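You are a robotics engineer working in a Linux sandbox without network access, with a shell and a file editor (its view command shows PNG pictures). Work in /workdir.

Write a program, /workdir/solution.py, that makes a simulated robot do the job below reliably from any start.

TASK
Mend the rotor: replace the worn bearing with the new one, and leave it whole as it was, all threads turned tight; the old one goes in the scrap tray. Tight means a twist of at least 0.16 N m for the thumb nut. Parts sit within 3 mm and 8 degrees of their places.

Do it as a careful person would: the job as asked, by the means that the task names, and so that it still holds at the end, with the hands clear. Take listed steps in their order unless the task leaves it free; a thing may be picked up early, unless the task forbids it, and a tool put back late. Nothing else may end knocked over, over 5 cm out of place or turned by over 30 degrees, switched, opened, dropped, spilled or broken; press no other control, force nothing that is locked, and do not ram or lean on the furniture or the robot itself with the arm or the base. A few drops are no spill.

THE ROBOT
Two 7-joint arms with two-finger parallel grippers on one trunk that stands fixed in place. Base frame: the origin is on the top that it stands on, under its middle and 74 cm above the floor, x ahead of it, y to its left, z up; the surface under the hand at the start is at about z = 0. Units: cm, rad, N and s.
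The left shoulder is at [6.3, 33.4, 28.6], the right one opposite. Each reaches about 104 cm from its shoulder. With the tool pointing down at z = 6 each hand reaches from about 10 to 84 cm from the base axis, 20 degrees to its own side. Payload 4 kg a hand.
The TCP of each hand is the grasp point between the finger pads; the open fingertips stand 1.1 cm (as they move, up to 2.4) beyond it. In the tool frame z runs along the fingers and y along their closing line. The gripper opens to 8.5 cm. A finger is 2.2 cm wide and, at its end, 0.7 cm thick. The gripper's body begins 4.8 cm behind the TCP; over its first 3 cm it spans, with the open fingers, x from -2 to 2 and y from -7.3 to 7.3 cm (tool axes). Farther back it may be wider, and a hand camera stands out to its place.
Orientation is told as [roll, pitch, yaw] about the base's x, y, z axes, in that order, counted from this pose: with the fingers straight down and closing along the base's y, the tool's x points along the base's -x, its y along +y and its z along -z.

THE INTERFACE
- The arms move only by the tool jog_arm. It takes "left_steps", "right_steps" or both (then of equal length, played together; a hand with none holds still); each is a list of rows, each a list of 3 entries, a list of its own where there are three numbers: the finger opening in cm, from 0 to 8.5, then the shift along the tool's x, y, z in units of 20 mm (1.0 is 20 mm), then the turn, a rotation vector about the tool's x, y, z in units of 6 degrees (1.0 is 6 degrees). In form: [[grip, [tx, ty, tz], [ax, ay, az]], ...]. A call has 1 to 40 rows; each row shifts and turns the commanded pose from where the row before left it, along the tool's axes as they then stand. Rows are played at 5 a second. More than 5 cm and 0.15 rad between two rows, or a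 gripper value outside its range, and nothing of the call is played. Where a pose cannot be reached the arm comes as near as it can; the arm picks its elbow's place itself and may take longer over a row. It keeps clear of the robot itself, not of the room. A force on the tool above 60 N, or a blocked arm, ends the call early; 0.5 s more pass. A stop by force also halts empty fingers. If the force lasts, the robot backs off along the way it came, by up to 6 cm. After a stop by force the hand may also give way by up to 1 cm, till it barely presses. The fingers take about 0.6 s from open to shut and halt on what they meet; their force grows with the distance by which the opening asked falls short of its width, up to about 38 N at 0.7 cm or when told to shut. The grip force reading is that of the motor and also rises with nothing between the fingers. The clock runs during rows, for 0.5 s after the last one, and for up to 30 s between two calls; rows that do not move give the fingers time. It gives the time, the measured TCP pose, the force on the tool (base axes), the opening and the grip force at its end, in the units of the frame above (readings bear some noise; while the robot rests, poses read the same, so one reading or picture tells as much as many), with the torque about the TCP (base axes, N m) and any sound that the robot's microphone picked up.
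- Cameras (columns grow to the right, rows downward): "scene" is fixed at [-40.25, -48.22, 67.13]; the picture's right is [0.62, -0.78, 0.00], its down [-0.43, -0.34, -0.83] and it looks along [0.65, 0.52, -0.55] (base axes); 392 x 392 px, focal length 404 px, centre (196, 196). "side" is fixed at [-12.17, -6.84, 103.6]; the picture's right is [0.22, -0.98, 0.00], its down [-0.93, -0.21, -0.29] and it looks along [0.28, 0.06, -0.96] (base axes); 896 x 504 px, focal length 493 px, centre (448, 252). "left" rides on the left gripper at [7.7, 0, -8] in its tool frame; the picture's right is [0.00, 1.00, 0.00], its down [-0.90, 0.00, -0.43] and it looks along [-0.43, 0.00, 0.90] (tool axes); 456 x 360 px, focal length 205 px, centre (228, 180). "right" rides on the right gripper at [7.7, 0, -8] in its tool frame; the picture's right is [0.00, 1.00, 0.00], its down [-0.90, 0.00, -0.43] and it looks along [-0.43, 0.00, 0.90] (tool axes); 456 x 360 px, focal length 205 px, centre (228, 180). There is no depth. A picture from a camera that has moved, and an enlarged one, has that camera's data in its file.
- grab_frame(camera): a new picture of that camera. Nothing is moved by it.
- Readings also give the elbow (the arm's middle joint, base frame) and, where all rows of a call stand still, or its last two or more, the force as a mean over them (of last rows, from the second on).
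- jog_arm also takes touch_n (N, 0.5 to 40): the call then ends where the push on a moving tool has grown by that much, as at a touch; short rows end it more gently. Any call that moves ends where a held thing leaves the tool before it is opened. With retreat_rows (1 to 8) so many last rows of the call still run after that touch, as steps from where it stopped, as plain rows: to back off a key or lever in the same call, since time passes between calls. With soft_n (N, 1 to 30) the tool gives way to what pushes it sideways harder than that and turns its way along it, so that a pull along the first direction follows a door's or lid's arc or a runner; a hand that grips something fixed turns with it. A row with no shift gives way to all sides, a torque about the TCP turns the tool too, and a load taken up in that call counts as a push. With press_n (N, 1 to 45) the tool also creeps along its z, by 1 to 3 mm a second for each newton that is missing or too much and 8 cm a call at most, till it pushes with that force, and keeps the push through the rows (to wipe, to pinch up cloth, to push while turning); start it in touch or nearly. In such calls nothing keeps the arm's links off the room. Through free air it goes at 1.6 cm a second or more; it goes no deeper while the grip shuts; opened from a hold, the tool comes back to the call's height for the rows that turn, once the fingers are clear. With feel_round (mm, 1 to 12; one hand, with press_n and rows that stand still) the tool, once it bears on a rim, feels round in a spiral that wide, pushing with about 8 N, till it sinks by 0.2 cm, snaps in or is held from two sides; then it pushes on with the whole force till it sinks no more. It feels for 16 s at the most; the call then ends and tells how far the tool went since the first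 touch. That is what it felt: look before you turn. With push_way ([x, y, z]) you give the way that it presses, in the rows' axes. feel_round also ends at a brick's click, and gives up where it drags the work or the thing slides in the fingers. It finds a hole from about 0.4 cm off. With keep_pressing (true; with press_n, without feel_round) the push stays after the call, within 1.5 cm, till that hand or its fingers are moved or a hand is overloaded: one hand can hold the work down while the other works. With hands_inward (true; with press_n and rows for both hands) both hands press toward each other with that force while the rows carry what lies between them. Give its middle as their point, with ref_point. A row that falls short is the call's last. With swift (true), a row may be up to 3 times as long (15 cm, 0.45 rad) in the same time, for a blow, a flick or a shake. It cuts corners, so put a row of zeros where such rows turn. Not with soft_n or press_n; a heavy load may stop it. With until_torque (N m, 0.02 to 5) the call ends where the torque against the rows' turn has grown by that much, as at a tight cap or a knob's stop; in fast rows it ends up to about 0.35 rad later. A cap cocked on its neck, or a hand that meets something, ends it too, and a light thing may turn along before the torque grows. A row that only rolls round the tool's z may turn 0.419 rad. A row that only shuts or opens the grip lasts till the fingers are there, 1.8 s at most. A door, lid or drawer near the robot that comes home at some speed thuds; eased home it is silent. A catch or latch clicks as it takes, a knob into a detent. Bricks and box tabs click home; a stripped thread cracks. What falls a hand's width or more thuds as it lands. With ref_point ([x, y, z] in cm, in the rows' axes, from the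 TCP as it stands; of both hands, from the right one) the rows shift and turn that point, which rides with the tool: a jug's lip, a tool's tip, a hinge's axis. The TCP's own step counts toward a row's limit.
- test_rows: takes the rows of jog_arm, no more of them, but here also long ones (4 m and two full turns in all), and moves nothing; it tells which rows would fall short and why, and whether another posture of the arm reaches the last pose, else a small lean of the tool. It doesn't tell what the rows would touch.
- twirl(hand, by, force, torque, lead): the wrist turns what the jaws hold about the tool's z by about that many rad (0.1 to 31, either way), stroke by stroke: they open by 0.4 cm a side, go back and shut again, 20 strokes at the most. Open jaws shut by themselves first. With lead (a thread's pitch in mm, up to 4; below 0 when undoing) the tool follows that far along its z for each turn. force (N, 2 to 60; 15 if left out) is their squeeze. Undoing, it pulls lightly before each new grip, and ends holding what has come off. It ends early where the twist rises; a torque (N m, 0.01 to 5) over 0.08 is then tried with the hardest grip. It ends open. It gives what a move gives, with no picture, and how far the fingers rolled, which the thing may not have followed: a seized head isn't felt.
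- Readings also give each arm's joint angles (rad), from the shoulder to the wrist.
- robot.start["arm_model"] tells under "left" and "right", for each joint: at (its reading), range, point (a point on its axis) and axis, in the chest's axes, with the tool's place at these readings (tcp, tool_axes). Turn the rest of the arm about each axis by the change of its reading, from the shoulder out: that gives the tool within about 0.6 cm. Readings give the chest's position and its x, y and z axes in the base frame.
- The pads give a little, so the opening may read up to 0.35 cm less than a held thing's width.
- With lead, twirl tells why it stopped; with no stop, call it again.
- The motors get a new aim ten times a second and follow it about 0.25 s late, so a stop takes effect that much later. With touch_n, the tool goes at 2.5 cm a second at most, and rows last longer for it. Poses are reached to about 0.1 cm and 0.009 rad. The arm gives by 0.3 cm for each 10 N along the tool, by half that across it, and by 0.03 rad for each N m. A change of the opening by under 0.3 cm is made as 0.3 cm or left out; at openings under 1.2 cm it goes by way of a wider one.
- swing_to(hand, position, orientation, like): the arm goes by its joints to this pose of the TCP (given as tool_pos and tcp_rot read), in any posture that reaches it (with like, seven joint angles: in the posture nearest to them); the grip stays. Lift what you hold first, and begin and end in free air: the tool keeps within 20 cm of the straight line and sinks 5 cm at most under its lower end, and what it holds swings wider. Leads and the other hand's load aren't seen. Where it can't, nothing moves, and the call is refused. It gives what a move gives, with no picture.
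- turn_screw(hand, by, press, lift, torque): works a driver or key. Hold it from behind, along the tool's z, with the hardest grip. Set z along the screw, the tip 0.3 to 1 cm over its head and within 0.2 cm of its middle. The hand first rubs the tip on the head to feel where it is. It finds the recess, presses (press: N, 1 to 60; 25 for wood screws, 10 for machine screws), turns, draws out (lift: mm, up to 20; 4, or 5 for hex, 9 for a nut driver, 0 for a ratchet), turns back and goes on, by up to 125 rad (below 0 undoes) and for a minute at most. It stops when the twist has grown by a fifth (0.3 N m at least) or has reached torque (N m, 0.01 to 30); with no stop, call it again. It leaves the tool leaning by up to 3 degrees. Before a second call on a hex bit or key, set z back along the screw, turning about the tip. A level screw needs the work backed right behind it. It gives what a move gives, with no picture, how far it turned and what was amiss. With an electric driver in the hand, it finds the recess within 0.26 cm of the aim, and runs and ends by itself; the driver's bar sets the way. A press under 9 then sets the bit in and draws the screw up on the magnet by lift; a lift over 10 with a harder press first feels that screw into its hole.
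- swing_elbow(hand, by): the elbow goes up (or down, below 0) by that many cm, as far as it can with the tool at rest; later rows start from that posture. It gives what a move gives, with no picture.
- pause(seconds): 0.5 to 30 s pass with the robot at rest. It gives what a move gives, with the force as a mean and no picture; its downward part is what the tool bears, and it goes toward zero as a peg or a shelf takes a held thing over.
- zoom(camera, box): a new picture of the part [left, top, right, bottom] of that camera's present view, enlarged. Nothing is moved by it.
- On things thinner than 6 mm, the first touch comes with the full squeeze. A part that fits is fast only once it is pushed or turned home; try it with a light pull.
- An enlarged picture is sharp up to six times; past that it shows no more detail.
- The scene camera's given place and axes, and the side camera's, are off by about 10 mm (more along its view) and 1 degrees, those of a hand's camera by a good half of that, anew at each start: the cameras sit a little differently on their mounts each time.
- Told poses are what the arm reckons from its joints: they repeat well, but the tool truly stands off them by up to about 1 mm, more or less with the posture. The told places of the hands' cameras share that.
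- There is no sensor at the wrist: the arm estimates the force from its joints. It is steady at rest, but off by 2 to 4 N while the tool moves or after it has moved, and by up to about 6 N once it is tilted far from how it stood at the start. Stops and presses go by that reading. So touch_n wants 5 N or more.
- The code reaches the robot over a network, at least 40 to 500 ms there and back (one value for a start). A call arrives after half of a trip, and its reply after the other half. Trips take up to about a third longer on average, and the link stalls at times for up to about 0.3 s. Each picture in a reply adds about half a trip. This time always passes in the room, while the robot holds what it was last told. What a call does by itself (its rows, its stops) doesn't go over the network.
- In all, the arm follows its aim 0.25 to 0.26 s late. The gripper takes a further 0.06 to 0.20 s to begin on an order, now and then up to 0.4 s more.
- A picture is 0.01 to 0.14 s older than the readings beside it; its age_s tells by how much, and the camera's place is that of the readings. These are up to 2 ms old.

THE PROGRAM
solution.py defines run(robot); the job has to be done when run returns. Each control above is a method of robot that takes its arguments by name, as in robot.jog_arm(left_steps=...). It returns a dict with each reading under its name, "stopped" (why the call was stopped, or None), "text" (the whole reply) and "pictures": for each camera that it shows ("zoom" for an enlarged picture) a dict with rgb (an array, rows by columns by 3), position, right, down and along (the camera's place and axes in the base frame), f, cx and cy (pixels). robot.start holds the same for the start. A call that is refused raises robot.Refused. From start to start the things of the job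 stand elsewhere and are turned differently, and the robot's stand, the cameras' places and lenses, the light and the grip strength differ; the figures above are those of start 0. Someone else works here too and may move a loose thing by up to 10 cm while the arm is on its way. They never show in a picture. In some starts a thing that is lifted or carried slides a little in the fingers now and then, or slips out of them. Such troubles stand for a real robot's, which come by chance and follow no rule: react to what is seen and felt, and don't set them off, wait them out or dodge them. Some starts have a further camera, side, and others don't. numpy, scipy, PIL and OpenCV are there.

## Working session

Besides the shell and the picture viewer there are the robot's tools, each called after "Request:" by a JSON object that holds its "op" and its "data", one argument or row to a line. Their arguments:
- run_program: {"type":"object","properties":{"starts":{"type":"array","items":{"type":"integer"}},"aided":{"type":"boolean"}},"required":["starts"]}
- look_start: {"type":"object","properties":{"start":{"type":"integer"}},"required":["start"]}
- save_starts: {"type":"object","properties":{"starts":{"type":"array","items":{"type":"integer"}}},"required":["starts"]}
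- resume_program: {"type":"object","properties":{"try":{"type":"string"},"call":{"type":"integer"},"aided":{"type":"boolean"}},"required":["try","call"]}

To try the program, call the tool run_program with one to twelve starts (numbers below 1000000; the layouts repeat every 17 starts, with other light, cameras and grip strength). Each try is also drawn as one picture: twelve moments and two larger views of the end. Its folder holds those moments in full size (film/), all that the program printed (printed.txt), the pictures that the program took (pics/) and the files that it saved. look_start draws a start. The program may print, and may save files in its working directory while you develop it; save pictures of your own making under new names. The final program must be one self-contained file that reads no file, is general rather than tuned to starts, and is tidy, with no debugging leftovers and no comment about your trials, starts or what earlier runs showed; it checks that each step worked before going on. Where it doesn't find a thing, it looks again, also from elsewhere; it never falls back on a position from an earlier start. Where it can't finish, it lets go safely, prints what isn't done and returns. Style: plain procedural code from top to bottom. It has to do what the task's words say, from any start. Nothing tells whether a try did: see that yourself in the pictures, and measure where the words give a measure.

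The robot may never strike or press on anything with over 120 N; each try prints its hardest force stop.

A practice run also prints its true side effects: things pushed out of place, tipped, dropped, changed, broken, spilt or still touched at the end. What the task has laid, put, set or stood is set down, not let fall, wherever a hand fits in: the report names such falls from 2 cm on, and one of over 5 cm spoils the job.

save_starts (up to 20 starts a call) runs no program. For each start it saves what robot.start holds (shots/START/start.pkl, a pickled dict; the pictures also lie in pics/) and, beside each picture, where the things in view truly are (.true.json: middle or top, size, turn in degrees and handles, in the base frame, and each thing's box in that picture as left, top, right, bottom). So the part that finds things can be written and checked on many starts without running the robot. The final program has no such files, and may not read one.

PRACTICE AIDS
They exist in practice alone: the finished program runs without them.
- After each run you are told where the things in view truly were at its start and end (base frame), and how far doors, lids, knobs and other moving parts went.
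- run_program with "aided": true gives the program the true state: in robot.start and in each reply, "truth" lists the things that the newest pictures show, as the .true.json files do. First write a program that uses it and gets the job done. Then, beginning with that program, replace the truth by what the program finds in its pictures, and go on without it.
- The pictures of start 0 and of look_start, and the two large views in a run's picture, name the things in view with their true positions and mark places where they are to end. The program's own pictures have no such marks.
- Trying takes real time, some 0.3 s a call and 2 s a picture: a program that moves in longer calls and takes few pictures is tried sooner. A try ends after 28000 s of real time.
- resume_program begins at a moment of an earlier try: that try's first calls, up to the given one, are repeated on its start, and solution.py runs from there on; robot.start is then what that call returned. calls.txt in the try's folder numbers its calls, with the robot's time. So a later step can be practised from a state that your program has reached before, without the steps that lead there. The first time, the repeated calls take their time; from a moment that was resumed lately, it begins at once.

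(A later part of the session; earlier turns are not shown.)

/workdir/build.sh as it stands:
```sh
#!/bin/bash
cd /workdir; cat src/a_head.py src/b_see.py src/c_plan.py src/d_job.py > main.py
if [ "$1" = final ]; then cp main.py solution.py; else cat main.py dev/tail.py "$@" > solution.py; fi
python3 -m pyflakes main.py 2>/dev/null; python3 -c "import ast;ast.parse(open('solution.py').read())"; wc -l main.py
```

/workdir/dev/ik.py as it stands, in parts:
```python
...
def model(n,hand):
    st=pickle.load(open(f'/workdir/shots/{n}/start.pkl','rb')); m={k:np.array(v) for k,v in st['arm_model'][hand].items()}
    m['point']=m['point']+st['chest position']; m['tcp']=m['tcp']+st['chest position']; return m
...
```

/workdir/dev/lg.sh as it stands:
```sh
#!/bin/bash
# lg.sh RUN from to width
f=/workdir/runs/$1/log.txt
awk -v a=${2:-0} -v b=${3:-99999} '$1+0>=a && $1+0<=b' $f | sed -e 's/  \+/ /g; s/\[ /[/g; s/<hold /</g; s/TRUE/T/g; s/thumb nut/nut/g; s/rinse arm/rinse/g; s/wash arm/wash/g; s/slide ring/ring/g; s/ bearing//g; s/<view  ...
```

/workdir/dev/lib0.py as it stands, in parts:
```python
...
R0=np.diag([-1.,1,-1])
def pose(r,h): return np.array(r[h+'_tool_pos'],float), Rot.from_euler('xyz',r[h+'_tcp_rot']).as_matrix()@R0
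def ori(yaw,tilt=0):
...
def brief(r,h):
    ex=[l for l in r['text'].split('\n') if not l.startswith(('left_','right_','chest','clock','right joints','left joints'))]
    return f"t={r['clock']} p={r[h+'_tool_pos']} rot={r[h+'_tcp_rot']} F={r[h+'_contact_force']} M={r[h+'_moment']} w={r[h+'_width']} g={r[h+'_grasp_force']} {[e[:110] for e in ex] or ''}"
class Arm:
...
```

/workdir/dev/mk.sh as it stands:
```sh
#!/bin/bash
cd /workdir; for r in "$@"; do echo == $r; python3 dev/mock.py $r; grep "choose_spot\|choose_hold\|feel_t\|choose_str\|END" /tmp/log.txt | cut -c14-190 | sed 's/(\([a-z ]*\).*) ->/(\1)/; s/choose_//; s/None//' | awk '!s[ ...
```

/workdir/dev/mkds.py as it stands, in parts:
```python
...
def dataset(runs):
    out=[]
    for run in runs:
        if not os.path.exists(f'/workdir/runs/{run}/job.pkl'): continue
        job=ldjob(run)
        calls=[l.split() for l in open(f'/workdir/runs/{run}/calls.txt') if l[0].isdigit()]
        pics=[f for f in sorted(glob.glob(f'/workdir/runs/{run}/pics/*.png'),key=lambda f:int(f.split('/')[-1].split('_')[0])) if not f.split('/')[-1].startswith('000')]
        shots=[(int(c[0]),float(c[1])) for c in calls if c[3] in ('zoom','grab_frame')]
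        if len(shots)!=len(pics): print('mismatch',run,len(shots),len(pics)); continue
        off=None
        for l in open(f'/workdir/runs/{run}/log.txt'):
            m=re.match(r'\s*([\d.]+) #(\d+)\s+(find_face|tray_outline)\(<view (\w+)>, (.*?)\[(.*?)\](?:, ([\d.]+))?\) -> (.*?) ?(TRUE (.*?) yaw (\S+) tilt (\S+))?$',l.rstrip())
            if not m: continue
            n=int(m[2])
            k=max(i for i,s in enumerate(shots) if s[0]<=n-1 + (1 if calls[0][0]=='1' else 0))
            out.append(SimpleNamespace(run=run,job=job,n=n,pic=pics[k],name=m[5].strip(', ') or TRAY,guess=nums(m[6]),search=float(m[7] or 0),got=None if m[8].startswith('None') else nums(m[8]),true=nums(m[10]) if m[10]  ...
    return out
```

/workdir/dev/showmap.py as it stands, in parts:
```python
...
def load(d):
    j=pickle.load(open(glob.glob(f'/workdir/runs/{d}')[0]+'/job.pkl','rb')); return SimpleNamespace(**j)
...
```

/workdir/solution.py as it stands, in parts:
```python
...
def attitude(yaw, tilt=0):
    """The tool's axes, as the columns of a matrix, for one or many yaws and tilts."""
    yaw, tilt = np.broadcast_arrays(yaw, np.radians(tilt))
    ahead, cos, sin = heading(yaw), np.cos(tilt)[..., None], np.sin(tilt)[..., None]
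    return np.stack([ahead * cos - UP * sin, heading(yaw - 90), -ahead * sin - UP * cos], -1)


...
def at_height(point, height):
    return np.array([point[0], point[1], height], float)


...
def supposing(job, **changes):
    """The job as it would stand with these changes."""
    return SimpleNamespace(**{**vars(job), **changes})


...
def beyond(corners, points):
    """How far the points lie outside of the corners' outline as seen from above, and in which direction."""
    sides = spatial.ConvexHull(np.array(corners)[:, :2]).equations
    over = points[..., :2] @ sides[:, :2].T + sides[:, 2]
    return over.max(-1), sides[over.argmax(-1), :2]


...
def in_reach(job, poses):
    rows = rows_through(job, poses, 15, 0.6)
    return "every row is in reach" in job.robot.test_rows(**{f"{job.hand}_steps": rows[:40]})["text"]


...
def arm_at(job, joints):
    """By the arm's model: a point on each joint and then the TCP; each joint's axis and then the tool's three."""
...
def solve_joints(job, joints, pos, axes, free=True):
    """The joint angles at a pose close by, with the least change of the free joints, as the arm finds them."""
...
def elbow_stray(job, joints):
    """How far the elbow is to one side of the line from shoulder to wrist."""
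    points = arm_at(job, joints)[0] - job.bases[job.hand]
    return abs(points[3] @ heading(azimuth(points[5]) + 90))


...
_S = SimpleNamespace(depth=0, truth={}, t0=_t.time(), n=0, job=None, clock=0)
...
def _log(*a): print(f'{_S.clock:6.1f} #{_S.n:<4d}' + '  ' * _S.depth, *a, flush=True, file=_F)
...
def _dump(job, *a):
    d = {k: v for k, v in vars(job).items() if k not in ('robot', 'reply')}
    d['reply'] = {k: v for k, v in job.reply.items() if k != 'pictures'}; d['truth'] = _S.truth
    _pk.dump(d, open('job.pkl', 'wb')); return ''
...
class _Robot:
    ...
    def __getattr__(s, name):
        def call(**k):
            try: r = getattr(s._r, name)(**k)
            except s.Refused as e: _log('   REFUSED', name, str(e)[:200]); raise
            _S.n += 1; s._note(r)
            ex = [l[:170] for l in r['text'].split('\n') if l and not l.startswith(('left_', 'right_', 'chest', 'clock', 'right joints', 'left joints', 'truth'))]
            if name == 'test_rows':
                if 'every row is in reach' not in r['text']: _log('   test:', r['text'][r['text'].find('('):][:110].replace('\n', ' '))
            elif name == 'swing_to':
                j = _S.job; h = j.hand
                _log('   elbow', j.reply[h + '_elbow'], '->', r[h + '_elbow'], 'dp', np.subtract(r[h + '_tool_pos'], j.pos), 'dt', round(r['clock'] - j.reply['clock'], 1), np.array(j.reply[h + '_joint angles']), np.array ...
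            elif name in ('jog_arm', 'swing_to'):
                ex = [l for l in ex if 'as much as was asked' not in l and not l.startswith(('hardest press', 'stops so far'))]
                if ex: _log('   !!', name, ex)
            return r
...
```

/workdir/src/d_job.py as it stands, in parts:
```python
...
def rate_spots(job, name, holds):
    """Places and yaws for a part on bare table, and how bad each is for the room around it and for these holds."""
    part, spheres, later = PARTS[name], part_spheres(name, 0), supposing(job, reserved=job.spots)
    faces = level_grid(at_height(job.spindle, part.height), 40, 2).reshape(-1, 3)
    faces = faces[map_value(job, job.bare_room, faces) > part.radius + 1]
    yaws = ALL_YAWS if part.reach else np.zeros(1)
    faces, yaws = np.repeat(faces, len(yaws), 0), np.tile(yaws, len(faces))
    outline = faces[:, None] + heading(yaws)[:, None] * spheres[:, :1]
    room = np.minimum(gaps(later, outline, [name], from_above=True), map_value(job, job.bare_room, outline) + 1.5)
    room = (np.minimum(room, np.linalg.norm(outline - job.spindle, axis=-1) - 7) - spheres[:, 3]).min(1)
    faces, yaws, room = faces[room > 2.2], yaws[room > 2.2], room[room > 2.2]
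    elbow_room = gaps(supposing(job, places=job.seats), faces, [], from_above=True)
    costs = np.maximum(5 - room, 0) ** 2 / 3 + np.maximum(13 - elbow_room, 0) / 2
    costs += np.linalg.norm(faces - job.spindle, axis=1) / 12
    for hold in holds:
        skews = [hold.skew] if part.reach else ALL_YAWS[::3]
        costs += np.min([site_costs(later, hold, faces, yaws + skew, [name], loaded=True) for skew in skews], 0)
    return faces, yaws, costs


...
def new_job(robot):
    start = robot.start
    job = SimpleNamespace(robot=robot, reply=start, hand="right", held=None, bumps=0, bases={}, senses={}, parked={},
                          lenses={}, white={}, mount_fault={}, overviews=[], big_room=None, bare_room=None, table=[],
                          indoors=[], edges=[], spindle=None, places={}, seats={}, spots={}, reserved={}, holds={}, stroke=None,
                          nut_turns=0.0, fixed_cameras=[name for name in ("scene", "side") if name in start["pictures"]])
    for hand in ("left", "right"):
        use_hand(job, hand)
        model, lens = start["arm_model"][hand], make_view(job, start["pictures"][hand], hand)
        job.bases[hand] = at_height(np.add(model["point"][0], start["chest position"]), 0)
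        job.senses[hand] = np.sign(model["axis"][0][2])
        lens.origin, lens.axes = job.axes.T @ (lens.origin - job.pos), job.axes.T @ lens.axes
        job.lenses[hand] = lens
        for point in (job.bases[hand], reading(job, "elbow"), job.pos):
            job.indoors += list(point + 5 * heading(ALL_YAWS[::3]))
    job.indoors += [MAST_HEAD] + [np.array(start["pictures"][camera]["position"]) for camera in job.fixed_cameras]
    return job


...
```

```bash
cd /workdir; sed -i 's/elbow_room/leeway/g' src/d_job.py; cat > dev/mock.py <<'E'
"""Runs the program against a fake robot (kinematics only) with the pictures of an earlier run."""
import sys, pickle, glob, os; sys.path.insert(0,'/workdir'); os.chdir('/tmp')
import numpy as np
from types import SimpleNamespace
from scipy.spatial.transform import Rotation
import solution as m
run=sys.argv[1]; n=int(run.split('start')[1]); n=n if os.path.exists(f'/workdir/shots/{n}') else n%17
old=SimpleNamespace(**pickle.load(open(glob.glob(f'/workdir/runs/{run}')[0]+'/job.pkl','rb')))
st=pickle.load(open(f'/workdir/shots/{n}/start.pkl','rb'))
stat=SimpleNamespace(out=(-99,0),swings=0,flip=0,limit=0,stray=0,swdev=0,rej=0,n=0)
class R:
    class Refused(Exception): pass
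    def __init__(s):
        s.start=st; s.r={k:v for k,v in st.items()}; s.r['stopped']=None; s.r['text']=''; s.r['clock']=0; s.turn=0; s.w=8.5
    def pose(s,h): return np.array(s.r[h+'_tool_pos'],float), Rotation.from_euler('xyz',s.r[h+'_tcp_rot']).as_matrix()@m.attitude(180)
    def put(s,h,p,A,q):
        j=m._S.job; s.r=dict(s.r); s.r[h+'_tool_pos']=p.tolist(); s.r[h+'_tcp_rot']=Rotation.from_matrix(A@m.attitude(180).T).as_euler('xyz').tolist()
        s.r[h+'_joint angles']=list(q); s.r[h+'_elbow']=m.arm_at(j,q)[0][3].round(1).tolist()
    def play(s,h,rows,real):
        p,A=s.pose(h); j=m.supposing(m._S.job,hand=h); q=np.array(s.r[h+'_joint angles']); rg=np.array(st['arm_model'][h]['range']); bad=False
        for g,t,a in rows:
            k=int(max(np.linalg.norm(t)*2/4,np.linalg.norm(a)*6/10))+1; p0,A0=p,A
            for f in np.arange(1,k+1)/k:
                p=p0+A0@np.array(t)*2*f; A=A0@Rotation.from_rotvec(np.radians(np.array(a)*6*f)).as_matrix()
                q=m.solve_joints(j,q,p,A); bad|=bool(((q<rg[:,0]-0.05)|(q>rg[:,1]+0.05)).any()); q=np.clip(q,rg[:,0]-.3,rg[:,1]+.3)
                if real and j.bare_room is not None:
                    P=m.arm_at(j,q)[0]; o=m.beyond(j.indoors+j.table,P[[3,5]])[0].max()+5
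                    if o>stat.out[0]: stat.out=(round(o,1),round(s.r['clock']),P[[3,5],:2].round().tolist())
                    stat.stray=max(stat.stray,round(m.elbow_stray(j,q))); stat.flip+=q[5]<0; stat.n+=1
        return p,A,q,bad
    def jog_arm(s,left_steps=None,right_steps=None,**k):
        h='left' if left_steps else 'right'; s.r=dict(s.r,stopped=None)
        rows=left_steps or right_steps; assert len(rows)<=40
        for g,t,a in rows:
            assert np.linalg.norm(t)*2<=5 and 0<=g<=8.5
            assert np.radians(np.linalg.norm(a)*6)<=(0.15 if np.hypot(*a[:2])>1e-3 else 0.419),a
        p,A,q,bad=s.play(h,rows,True); stat.limit+=bad
        if bad: m._log('LIMIT',q)
        if k.get('touch_n')==5: p[2]+=0.6; s.r['stopped']='touch'
        s.put(h,p,A,q); s.r[h+'_width']=g if g else s.w; s.r['clock']+=0.5+0.2*len(rows)
        s.r[h+'_moment']=[0,0,0.3 if g==0 else 0]; s.r[h+'_grasp_force']=30
        return s.r
    def test_rows(s,left_steps=None,right_steps=None):
        bad=s.play('left' if left_steps else 'right',left_steps or right_steps,False)[3]; stat.rej+=bad
        return {'text':'(joint at its end)' if bad else 'every row is in reach'}
    def swing_to(s,hand,position,orientation,like):
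        j=m._S.job; p,A=np.array(position),Rotation.from_euler('xyz',orientation).as_matrix()@m.attitude(180); q=np.array(like); q0=np.array(s.r[hand+'_joint angles']); rg=np.array(st['arm_model'][hand]['range'])
        for _ in range(3): q=m.solve_joints(j,q,p,A)
        if ((q<rg[:,0])|(q>rg[:,1])).any(): m._log('SWING OUT OF RANGE',q0,q); raise s.Refused('range')
        if j.bare_room is not None: stat.swdev=max(stat.swdev,round(np.linalg.norm(m.arm_at(j,(q+q0)/2)[0][7]-p),1))
        stat.swings+=1; s.put(hand,p,A,q); s.r['clock']+=2; return s.r
    def grab_frame(s,camera): return {'pictures':st['pictures'],'text':''}
    def zoom(s,camera,box): return {'pictures':{'zoom':st['pictures'][camera]},'text':''}
rob=R()
_g=m.grip
def grip(job,hold): rob.w=hold.width; return _g(job,hold)
m.grip=grip
m.find_face=lambda job,view,name,guess,search: guess
m.arm_yaw=lambda job,views,name,face,guess=None,span=0: old.seats[name].yaw if guess is None else guess
m.tray_outline=lambda job,view,guess: old.places[m.TRAY]
def sight(job,s,search): s.append(0); job.spindle=old.spindle
m.sight_nut=sight
_u=m.update_map
def um(job):
    t=m.supposing(job,overviews=old.overviews,mount_fault=old.mount_fault); _u(t); job.big_room,job.bare_room=t.big_room,t.bare_room; job.mount_fault=old.mount_fault; m._dump(t)
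m.update_map=um
_b=m.best_spots
m.best_spots=lambda job,views,name: [m.at_height(old.truth[name].get('centre',old.truth[name].get('top')),1.2)] if name!=m.NUT else [old.spindle]
cnt=[0]
def free(job): cnt[0]+=1; return cnt[0]==10
m.nut_is_free=free
if len(sys.argv)>2: exec(open(sys.argv[2]).read())
m.run(rob)
m._dump(m._S.job)
print(str(vars(stat)).replace('np.float64','').replace('np.int64',''))
E
./build.sh; time dev/mk.sh 015_start3 015_start20 015_start12 015_start10 015_start16
```

```text
1410 main.py
== 015_start3
Stopped: there is no room to lay down the thumb nut.
Not done: take off the thumb nut; take off the rinse arm; take off the slide ring; take off the spacer; take off the wash arm; put the worn bearing in the scrap tray; fit the new bearing; fit the wash arm; fit the spacer; fit the slide ring; fit the rinse arm; start the thumb nut; tighten the thumb nut; check the rotor.
The thumb nut stays in the hand.
{'out': ((6.5), 123, [[-14.0, 12.0], [-4.0, -10.0]]), 'swings': 10, 'flip': (360), 'limit': 36, 'stray': 26, 'swdev': (2.1), 'rej': 346, 'n': 670}
 hold(wash arm) <hold wash arm t-18 a3.6 s0> ; hold(rinse arm) <hold rinse arm t-30 a0 s202> ; hold(slide ring) <hold slide ring t-40 a0 s0> ; hold(spacer) <hold spacer t-40 a0 s0> ; hold(worn bearing) <hold worn bearing t-40 a0 s0> ; hold(new bearing) <hold new bearing t-40 a0 s0> ; strokes() <hold thumb nut t-40 a0 s0> [-185.57 -45.57]; feel_table() ; feel_table() True ; spot(wash arm) <place [20.48 15.08 2.6 ] 45.0>; spot(rinse arm) <place [ 42.48 -36.92 2. ] 105.0>; spot(thumb nut) <place [ 30.48 -16.92 1.7 ] 0.0>; spot(slide ring) <place [ 32.48 -24.92 0.8 ] 0.0>; spot(spacer) <place [18.48 1.08 2. ] 0.0>;END real 19 cpu 20;
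== 015_start20
Stopped: there is no room to lay down the thumb nut.
Not done: take off the thumb nut; take off the rinse arm; take off the slide ring; take off the spacer; take off the wash arm; put the worn bearing in the scrap tray; fit the new bearing; fit the wash arm; fit the spacer; fit the slide ring; fit the rinse arm; start the thumb nut; tighten the thumb nut; check the rotor.
The thumb nut stays in the hand.
{'out': ((9.9), 125, [[42.0, 16.0], [26.0, -11.0]]), 'swings': 9, 'flip': (360), 'limit': 36, 'stray': 26, 'swdev': (1.9), 'rej': 377, 'n': 656}
 hold(wash arm) <hold wash arm t-18 a3.6 s0> ; hold(rinse arm) <hold rinse arm t-30 a0 s202> ; hold(slide ring) <hold slide ring t-40 a0 s0> ; hold(spacer) <hold spacer t-40 a0 s0> ; hold(worn bearing) <hold worn bearing t-40 a0 s0> ; hold(new bearing) <hold new bearing t-40 a0 s0> ; strokes() <hold thumb nut t-40 a0 s0> [-185.69 -45.69]; feel_table() True ; spot(wash arm) <place [-13.64 -14.92 2.6 ] 195.0>; spot(rinse arm) <place [-17.64 -26.92 2. ] 0.0>; feel_table() ; spot(thumb nut) <place [ 26.36 -20.92 1.7 ] 0.0>; spot(slide ring) <place [18.36 1.08 0.8 ] 0.0>; spot(spacer) <place [ 8.36 13.08 2. ] 0.0>;END real 24 cpu 25;
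== 015_start12
The rotor is mended and the worn bearing lies in the scrap tray.
{'out': ((10.9), 398, [[6.0, -44.0], [2.0, -19.0]]), 'swings': 17, 'flip': (0), 'limit': 0, 'stray': 10, 'swdev': (2.0), 'rej': 0, 'n': 1844}
 hold(wash arm) <hold wash arm t0 a3.8 s0> ; hold(rinse arm) <hold rinse arm t0 a0 s180> ; hold(slide ring) <hold slide ring t0 a0 s0> ; hold(spacer) <hold spacer t0 a0 s0> ; hold(worn bearing) <hold worn bearing t-30 a0 s0> ; hold(new bearing) <hold new bearing t-30 a0 s0> ; strokes() <hold thumb nut t0 a0 s0> [ 92.89 252.89]; spot(wash arm) <place [23.46 15.81 2.6 ] 30.0>; feel_table() True ; spot(rinse arm) <place [-8.54 19.81 2. ] 255.0>; spot(thumb nut) <place [21.46 23.81 1.7 ] 0.0>; spot(slide ring) <place [-24.54 -6.19 0.8 ] 0.0>; spot(spacer) <place [-20.54 -12.19 2. ] 0.0>; hold(rinse arm) <hold rinse arm t0 a0 s180> ; hold(slide ring) <hold slide ring t0 a0 s0> ; hold(spacer) <hold spacer t0 a0 s0> ; hold(wash arm) <hold wash arm t0 a-3.8 s180> ; spot(wash arm) <place [23.46 15.81 2.6 ] 30.0>; hold(worn bearing) <hold worn bearing t-30 a0 s0> ; hold(worn bearing) <hold worn bearing t-30 a0 s0> ; hold(new bearing) <hold new bearing t0 a0 s0> ; hold(new bearing) <hold new bearing t-30 a0 s0> ; spot(new bearing) <place [15.46 19.81 1.2 ] 0.0>; hold(new bearing) <hold new bearing t-30 a0 s0> ; hold(wash arm) <hold wash arm t0 a3.8 s0> ; hold(wash arm) <hold wash arm t0 a3.8 s0> ; hold(spacer) <hold spacer t0 a0 s0> ; hold(slide ring) <hold slide ring t0 a0 s0> ; hold(rinse arm) <hold rinse arm t0 a0 s180> ; hold(thumb nut) <hold thumb nut t0 a0 s0> ;END real 19 cpu 20;
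== 015_start10
The rotor is mended and the worn bearing lies in the scrap tray.
{'out': ((24.5), 317, [[41.0, -31.0], [27.0, -14.0]]), 'swings': 13, 'flip': (11), 'limit': 0, 'stray': 22, 'swdev': (1.4), 'rej': 0, 'n': 1811}
 hold(wash arm) <hold wash arm t0 a-3.8 s0> ; hold(rinse arm) <hold rinse arm t0 a0 s180> ; hold(slide ring) <hold slide ring t0 a0 s0> ; hold(spacer) <hold spacer t0 a0 s0> ; hold(worn bearing) <hold worn bearing t-30 a0 s0> ; hold(new bearing) <hold new bearing t-30 a0 s0> ; strokes() <hold thumb nut t0 a0 s0> [-25.62 194.38]; spot(wash arm) <place [23.72 12.94 2.6 ] 135.0>; feel_table() True ; spot(rinse arm) <place [-6.28 22.94 2. ] 285.0>; spot(thumb nut) <place [31.72 18.94 1.7 ] 0.0>; spot(slide ring) <place [29.72 -5.06 0.8 ] 0.0>; spot(spacer) <place [25.72 18.94 2. ] 0.0>; hold(rinse arm) <hold rinse arm t0 a0 s180> ; hold(slide ring) <hold slide ring t0 a0 s0> ; hold(spacer) <hold spacer t0 a0 s0> ; hold(wash arm) <hold wash arm t0 a-3.8 s0> ; hold(worn bearing) <hold worn bearing t-30 a0 s0> ; hold(worn bearing) <hold worn bearing t-30 a0 s0> ; hold(new bearing) <hold new bearing t-30 a0 s0> ; hold(new bearing) <hold new bearing t-30 a0 s0> ; hold(wash arm) <hold wash arm t0 a-3.8 s0> ; hold(spacer) <hold spacer t0 a0 s0> ; hold(slide ring) <hold slide ring t0 a0 s0> ; hold(rinse arm) <hold rinse arm t0 a0 s180> ; hold(thumb nut) <hold thumb nut t0 a0 s0> ;END real 13 cpu 14;
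== 015_start16
The rotor is mended and the worn bearing lies in the scrap tray.
{'out': ((1.8), 300, [[21.0, 25.0], [26.0, -0.0]]), 'swings': 10, 'flip': (0), 'limit': 0, 'stray': 9, 'swdev': (1.0), 'rej': 0, 'n': 1906}
 hold(wash arm) <hold wash arm t0 a-3.8 s180> ; hold(rinse arm) <hold rinse arm t0 a0 s0> ; hold(slide ring) <hold slide ring t0 a0 s0> ; hold(spacer) <hold spacer t0 a0 s0> ; hold(worn bearing) <hold worn bearing t-30 a0 s0> ; hold(new bearing) <hold new bearing t-30 a0 s0> ; strokes() <hold thumb nut t0 a0 s0> [-193.67 26.33]; feel_table() True ; spot(wash arm) <place [26.22 2.96 2.6 ] 75.0>; spot(rinse arm) <place [32.22 -7.04 2. ] 75.0>; spot(thumb nut) <place [40.22 -1.04 1.7 ] 0.0>; spot(slide ring) <place [ 24.22 -27.04 0.8 ] 0.0>; spot(spacer) <place [ 38.22 -13.04 2. ] 0.0>; hold(rinse arm) <hold rinse arm t0 a0 s0> ; hold(slide ring) <hold slide ring t0 a0 s0> ; hold(spacer) <hold spacer t0 a0 s0> ; hold(wash arm) <hold wash arm t0 a-3.8 s180> ; hold(worn bearing) <hold worn bearing t-30 a0 s0> ; hold(worn bearing) <hold worn bearing t-30 a0 s0> ; hold(new bearing) <hold new bearing t-30 a0 s0> ; hold(new bearing) <hold new bearing t-30 a0 s0> ; hold(wash arm) <hold wash arm t0 a-3.8 s180> ; hold(spacer) <hold spacer t0 a0 s0> ; hold(slide ring) <hold slide ring t0 a0 s0> ; hold(rinse arm) <hold rinse arm t0 a0 s0> ; hold(thumb nut) <hold thumb nut t0 a0 s0> ;END real 13 cpu 14;
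real	1m33.086s
user	1m32.236s
sys	0m1.364s
```

```bash
cd /workdir; for r in runs/015*; do echo $r $(grep "choose_hold(wash" $r/log.txt | sed 's/.*-> <hold wash arm//' | tr '\n' ' '); done; python3 dev/mock.py 015_start3 >/dev/null; mkdir -p runs/mock; cp /tmp/log.txt runs/mock/; dev/lg.sh mock 0 135 200 | grep -v "test: " | head -90
```

```text
runs/015_start10 t0 a-3.8 s0> t0 a-3.8 s0> t0 a-3.8 s0> t0 a-3.8 s0>
runs/015_start11 t0 a-3.8 s0> t0 a-3.8 s0> t0 a-3.8 s0> t0 a-3.8 s0>
runs/015_start12 t0 a3.8 s0> t0 a3.8 s0> t0 a3.8 s0> t0 a3.8 s0>
runs/015_start13 t0 a4.8 s180> t0 a4.8 s180> t0 a4.8 s180> t0 a4.8 s180>
runs/015_start14 t0 a-3.8 s0> t0 a-3.8 s0> t0 a-3.8 s0> t0 a-3.8 s0>
runs/015_start15 t0 a3.8 s0> t0 a3.8 s0> t0 a3.8 s0> t0 a3.8 s0>
runs/015_start16 t0 a-3.8 s180> t0 a-3.8 s180> t0 a-3.8 s180> t0 a-3.8 s180>
runs/015_start2 t0 a3.8 s180> t0 a3.8 s180> t0 a3.8 s180> t0 a3.8 s180> t0 a3.8 s180> t0 a3.8 s180> t0 a3.8 s180>
runs/015_start20 t-15 a3.6 s0> t-15 a3.6 s0> t-15 a3.6 s0>
runs/015_start3 t-15 a3.6 s0> t-15 a3.6 s0> t-15 a3.6 s0> t-15 a3.6 s0>
runs/015_start4 t0 a-3.8 s180> t0 a-3.8 s180> t0 a-3.8 s180> t0 a-3.8 s180>
runs/015_start8 t0 a-3.8 s0> t0 a-3.8 s0> t0 a-3.8 s0> t0 a-3.8 s0>
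 0.0 #0 hand_cost(left) -> 70.78 
 0.0 #0 hand_cost(right) -> 110.44 
 0.0 #0 change_hands(left)
 0.0 #0 stand_aside()
 7.8 #3 elbow [5.5, -34.1, 70.7] -> [-2.2, -48.9, 66.7] dp [-14.74 -26.47 9.01] dt 2.0 [0.65 -0.02 -0.37 0.59 -0.04 1.26 -2.64] [1.07 -0.44 0. 0.52 0. 1.49 -2.64] []
 7.8 #3 survey()
 20.1 #16 update_map() 
 20.1 #16 approach(<nut t0 a0 s0>, [10.48 -24.92 16.9 ], [34.43 19.43 49.43 4.43 64.43], [rotor], 0) q=[1.66 0.49 0.25 1.04 -0.12 1.62 -1.78]
 20.1 #16 approach(<nut t-30 a0 s0>, [10.48 -24.92 16.9 ], [34.43 19.43 49.43 4.43 64.43], [rotor], 0) q=[1.66 0.49 0.25 1.04 -0.12 1.62 -1.78]
 20.1 #16 approach(<nut t-40 a0 s0>, [10.48 -24.92 16.9 ], [34.43 19.43 49.43 4.43 64.43], [rotor], 0) q=[1.66 0.49 0.25 1.04 -0.12 1.62 -1.78]
 20.1 #16 approach(<nut t0 a0 s0>, [10.48 -24.92 16.9 ], [-85.57 -100.57 -70.57 -115.57 -55.57], [rotor], 0) q=[1.66 0.49 0.25 1.04 -0.12 1.62 -1.78]
 23.5 #19 approach(<nut t-30 a0 s0>, [10.48 -24.92 16.9 ], [-85.57 -100.57 -70.57 -115.57 -55.57], [rotor], 0) -> -55.57 q=[1.77 0.52 0.14 1.76 0.54 0.52 -1.11]
 24.4 #20 approach(<nut t-30 a0 s0>, [12.74 -28.22 14.3 ], -55.57, [rotor], 0) q=[1.76 0.5 0.12 1.74 0.52 0.56 -1.09]
 24.4 #20 approach(<nut t0 a0 s0>, [10.48 -24.92 16.9 ], [-205.57 -220.57 -190.57 -235.57 -175.57], [rotor], 0) q=[1.76 0.5 0.12 1.74 0.52 0.56 -1.09]
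 28.1 #23 elbow [21.5, 16.5, 64.1] -> [11.9, 14.5, 65.9] dp [0. 0. 0.] dt 2.0 [0.85 0.58 -0.67 1.75 0.35 0.44 0.13] [1.29 0.48 0. 1.77 -0.51 0.47 0.86] []
 33.0 #25 elbow [22.0, 5.8, 56.4] -> [17.1, 4.2, 57.2] dp [0. 0. 0.] dt 2.0 [1.06 0.86 -0.36 1.09 -0.25 1.33 1.82] [1.22 0.82 0. 1.1 -0.51 1.39 1.98] []
 33.7 #26 approach(<nut t-30 a0 s0>, [10.48 -24.92 16.9 ], [-205.57 -220.57 -190.57 -235.57 -175.57], [rotor], 0) -> -175.57 q=[1.22 0.84 -0. 1.12 -0.51 1.36 2]
 36.6 #30 approach(<nut t-30 a0 s0>, [10.48 -24.92 14.3 ], -175.57, [rotor], 0) -> -175.57 q=[1.22 0.86 -0.01 1.16 -0.52 1.31 2.03]
 36.6 #30 end survey S=[10.48 -24.92 0] fault=[0.19 0.02 -1.15 -0.07 1.25 0.53] rinse -19.5 wash -45.0 
 36.6 #30 plan()
 36.6 #30 locate(new, [[33.1 -32.7 1.2]])
 43.0 #34 elbow [1.5, 12.2, 64.9] -> [10.3, 14.5, 66.2] dp [0. 0. 0.] dt 2.0 [1.82 0.52 0.67 1.66 -0.5 0.65 0.3 ] [1.37 0.47 -0. 1.64 0.11 0.59 -0.21] []
 45.2 #37 locate(scrap tray, [[16.9 -10.1 1.2]])
 50.9 #40 elbow [2.7, 14.3, 66.2] -> [9.9, 16.2, 67.0] dp [0. 0. 0.] dt 2.0 [1.78 0.46 0.61 1.56 -0.27 1.21 -1.98] [1.37 0.42 0. 1.54 -0. 1.18 -2.24] []
 51.6 #42 update_map() 
 51.6 #43 approach(<wash t-18 a3.6 s0>, [10.48 -24.92 7.3 ], [-45.], [rotor]) -> -45.00 q=[1.37 0.42 0. 1.54 -0. 1.18 -2.24]
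 51.6 #43 choose_hold(wash, <place [10.48 -24.92 7.3 ] -45.0>, [rotor]) -> <wash t-18 a3.6 s0> 
 51.6 #44 approach(<rinse t-30 a0 s202>, [10.48 -24.92 12.1 ], [182.5], [rotor]) -> 182.50 q=[1.37 0.42 0. 1.54 -0. 1.18 -2.24]
 51.6 #44 choose_hold(rinse, <place [10.48 -24.92 12.1 ] -19.5>, [rotor]) -> <rinse t-30 a0 s202> 
 51.6 #45 approach(<ring t-40 a0 s0>, [10.48 -24.92 10.1 ], all, [rotor]) -> 240.00 q=[1.37 0.42 0. 1.54 -0. 1.18 -2.24]
 51.6 #45 choose_hold(ring, <place [10.48 -24.92 10.1 ] 0.0>, [rotor]) -> <ring t-40 a0 s0> 
 51.6 #46 approach(<spacer t-40 a0 s0>, [10.48 -24.92 9.3 ], all, [rotor]) -> 240.00 q=[1.37 0.42 0. 1.54 -0. 1.18 -2.24]
 51.6 #46 choose_hold(spacer, <place [10.48 -24.92 9.3 ] 0.0>, [rotor]) -> <spacer t-40 a0 s0> 
 51.6 #47 approach(<worn t-40 a0 s0>, [10.48 -24.92 4.7 ], all, [rotor]) -> 240.00 q=[1.37 0.42 0. 1.54 -0. 1.18 -2.24]
 51.6 #47 choose_hold(worn, <place [10.48 -24.92 4.7 ] 0.0>, [rotor]) -> <worn t-40 a0 s0> 
 51.6 #48 approach(<new t-40 a0 s0>, [10.48 -24.92 4.7 ], all, [rotor]) -> 240.00 q=[1.37 0.42 0. 1.54 -0. 1.18 -2.24]
 51.6 #48 choose_hold(new, <place [10.48 -24.92 4.7 ] 0.0>, [rotor]) -> <new t-40 a0 s0> 
 51.6 #49 approach(<nut t-30 a0 s0>, [10.48 -24.92 13.9 ], [-175.57 -155.57], [rotor]) -> -175.57 q=[1.37 0.42 0. 1.54 -0. 1.18 -2.24]
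 51.6 #53 approach(<nut t-40 a0 s0>, [10.48 -24.92 13.9 ], [-155.57 -135.57 -115.57 -95.57 -75.57], [rotor]) -> -115.57 q=[1.37 0.42 0. 1.54 -0. 1.18 -2.24]
 51.6 #56 choose_strokes() <nut t-40 a0 s0> [-185.57 -45.57]
 55.4 #59 approach(<wash t-18 a3.6 s0>, [10.48 -24.92 7.3 ], [-45.], [rotor], 99) -> -45.00 q=[1.49 0.56 -0.29 1.56 0.51 0.92 -1.23]
 55.4 #59 approach(<wash t-18 a3.6 s0>, [2.48 15.08 2.6 ], [150.], [wash]) q=[1.49 0.56 -0.29 1.56 0.51 0.92 -1.23]
 57.4 #62 approach(<wash t-18 a3.6 s0>, [10.48 -24.92 7.3 ], [-45.], [rotor], 99) -> -45.00 q=[1.49 0.56 -0.29 1.56 0.51 0.92 -1.23]
 57.4 #63 approach(<wash t-18 a3.6 s0>, [38.48 -26.92 2.6 ], [330.], [wash]) -> 330.00 q=[1.49 0.56 -0.29 1.56 0.51 0.92 -1.23]
 57.4 #63 feel_table([44.94 -24.5 2.6 ]) 
 59.4 #66 approach(<wash t-18 a3.6 s0>, [10.48 -24.92 7.3 ], [-45.], [rotor], 99) -> -45.00 q=[1.49 0.56 -0.29 1.56 0.52 0.92 -1.23]
 59.4 #67 approach(<wash t-18 a3.6 s0>, [18.48 15.08 2.6 ], [60.], [wash]) -> 60.00 q=[1.49 0.56 -0.29 1.56 0.52 0.92 -1.23]
 64.8 #70 approach(<ring t0 a0 s0>, [24.94 17.5 0.8 ], all, [nut,rinse,ring], 2.00) -> 180.00 q=[0.45 0.49 -0.3 2.49 0.65 0.23 1.79]
 68.2 #72 lower(2.40) -> -0.00 p=[24.94 17.5 2.4 ] F=[0. 0. 0.] M=[0. 0. 0.3] w=8.5 g=30.0 
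 70.1 #73 feel_table([24.94 17.5 2.6 ]) -> True 
 76.2 #76 elbow [9.6, 10.8, 64.1] -> [4.3, 11.6, 64.8] dp [0. 0. 0.] dt 2.0 [1.44 0.57 -0.38 1.55 0.57 0.94 -1.27] [1.67 0.53 -0. 1.56 0.32 0.87 -1.07] []
 76.9 #77 approach(<wash t-18 a3.6 s0>, [10.48 -24.92 7.3 ], [-45.], [rotor], 99) -> -45.00 q=[1.67 0.53 -0. 1.56 0.32 0.87 -1.07]
 76.9 #78 approach(<wash t-18 a3.6 s0>, [20.48 15.08 2.6 ], [45.], [wash]) -> 45.00 q=[1.67 0.53 -0. 1.56 0.32 0.87 -1.07]
 76.9 #78 choose_spot(wash) <place [20.48 15.08 2.6 ] 45.0>
 81.4 #81 elbow [16.8, 25.2, 68.5] -> [9.6, 23.5, 69.4] dp [0. 0. 0.] dt 2.0 [0.68 0.33 -0.74 2.07 -0.12 0.49 0.82] [1.26 0.24 0. 2.09 -0.59 0.58 1.27] []
 84.2 #83 approach(<rinse t-30 a0 s202>, [10.48 -24.92 12.1 ], [182.5], [rotor], 99) -> 182.50 q=[1.15 0.84 -0.16 1.07 -0.39 1.39 1.93]
 84.2 #84 approach(<rinse t-30 a0 s202>, [36.48 -24.92 2], [337.], [rinse]) -> 337.00 q=[1.15 0.84 -0.16 1.07 -0.39 1.39 1.93]
 84.2 #84 feel_table([42.53 -23.57 2]) 
 86.2 #87 approach(<rinse t-30 a0 s202>, [10.48 -24.92 12.1 ], [182.5], [rotor], 99) -> 182.50 q=[1.15 0.84 -0.16 1.07 -0.39 1.39 1.93]
 86.2 #88 approach(<rinse t-30 a0 s202>, [40.48 -28.92 2], [352.], [rinse]) -> 352.00 q=[1.15 0.84 -0.16 1.07 -0.39 1.39 1.93]
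 86.2 #88 feel_table([46.53 -27.57 2]) 
 88.2 #91 approach(<rinse t-30 a0 s202>, [10.48 -24.92 12.1 ], [182.5], [rotor], 99) -> 182.50 q=[1.15 0.84 -0.16 1.07 -0.39 1.39 1.93]
 88.2 #92 approach(<rinse t-30 a0 s202>, [42.48 -36.92 2], [307.], [rinse]) -> 307.00 q=[1.15 0.84 -0.16 1.07 -0.39 1.39 1.93]
 94.1 #95 elbow [12.5, 0.8, 54.9] -> [20.3, 5.3, 56.8] dp [0. 0. 0.] dt 2.0 [1.39 0.89 0.63 1.09 -0.61 0.79 0.22] [1.11 0.84 -0. 1.08 0.1 0.71 -0.2 ] []
 96.3 #97 approach(<ring t-30 a0 s0>, [48.21 -39.3 0.8 ], all, [nut,rinse,ring], 2.00) -> 315.00 q=[1.14 1.2 0.11 0.77 0.1 0.68 -0.4 ]
 99.7 #99 lower(2.65) -> -0.00 p=[47.77 -38.85 2.65] F=[0. 0. 0.] M=[0. 0. 0.3] w=8.5 g=30.0 
 101.6 #100 feel_table([48.21 -39.3 2]) -> True 
 105.7 #103 elbow [22.2, 17.4, 64.2] -> [15.3, 14.6, 65.3] dp [0. 0. 0.] dt 2.0 [0.79 0.57 -0.51 1.7 0.06 0.46 0.44] [1.13 0.51 0. 1.71 -0.53 0.52 0.94] []
 110.4 #105 elbow [22.3, 5.4, 55.9] -> [17.1, 3.9, 56.8] dp [0. 0. 0.] dt 2.0 [1.05 0.87 -0.38 1.07 -0.23 1.36 1.83] [1.22 0.84 0. 1.08 -0.5 1.42 2] []
 111.1 #106 approach(<rinse t-30 a0 s202>, [10.48 -24.92 12.1 ], [182.5], [rotor], 99) -> 182.50 q=[1.22 0.84 0. 1.08 -0.5 1.42 2]
 111.1 #107 approach(<rinse t-30 a0 s202>, [42.48 -36.92 2], [307.], [rinse]) -> 307.00 q=[1.22 0.84 0. 1.08 -0.5 1.42 2]
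 111.1 #107 choose_spot(rinse) <place [42.48 -36.92 2] 105.0>
 113.7 #110 approach(<nut t-40 a0 s0>, [10.48 -24.92 13.9 ], all, [rotor], 99) -> 225.00 q=[1.14 0.59 -0.01 1.69 -0.94 0.83 1.85]
 113.7 #111 approach(<nut t-40 a0 s0>, [30.48 -16.92 1.7 ], all, [nut]) -> 345.00 q=[1.14 0.59 -0.01 1.69 -0.94 0.83 1.85]
 113.7 #111 choose_spot(nut) <place [30.48 -16.92 1.7 ] 0.0>
 115.1 #114 approach(<ring t-40 a0 s0>, [10.48 -24.92 10.1 ], all, [rotor], 99) -> 225.00 q=[1.14 0.59 -0.01 1.69 -0.94 0.83 1.85]
 115.1 #115 approach(<ring t-40 a0 s0>, [32.48 -24.92 0.8 ], all, [ring]) -> 330.00 q=[1.14 0.59 -0.01 1.69 -0.94 0.83 1.85]
 115.1 #115 choose_spot(ring) <place [32.48 -24.92 0.8 ] 0.0>
 116.5 #118 approach(<spacer t-40 a0 s0>, [10.48 -24.92 9.3 ], all, [rotor], 99) -> 225.00 q=[1.14 0.59 -0.01 1.69 -0.94 0.83 1.85]
 116.5 #119 approach(<spacer t-40 a0 s0>, [18.48 1.08 2], all, [spacer]) -> 45.00 q=[1.14 0.59 -0.01 1.69 -0.94 0.83 1.85]
 116.5 #119 choose_spot(spacer) <place [18.48 1.08 2] 0.0>
 116.5 #119 end plan 
 116.5 #119 carry(nut, lay_aside)
 116.5 #119 take(nut)
 116.5 #119 undo_nut()
 118.7 #122 approach(<nut t-40 a0 s0>, [10.48 -24.92 13.9 ], -115.57, [rotor], 2.00) -> -115.57 q=[1.19 0.54 -0.07 1.91 -1.24 0.46 1.86]
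 121.2 #123 turn_hand([10.48 -24.92 15.9 ], -115.57, -185.57) -> -185.57 
 123.2 #125 grip(<nut t-40 a0 s0>) -> True p=[11.33 -25.01 14.98] F=[0. 0. 0.] M=[0. 0. 0.3] w=3.4 g=30.0 
 127.5 #126 turn_hand([10.48 -24.92 13.9 ], -185.57, -45.57) -> -45.57 p=[9.89 -24.32 15.04] F=[0. 0. 0.] M=[0. 0. 0.3] w=3.4 g=30.0 
 128.2 #127 let_go() Mz=0.0 scrap tray: 
```

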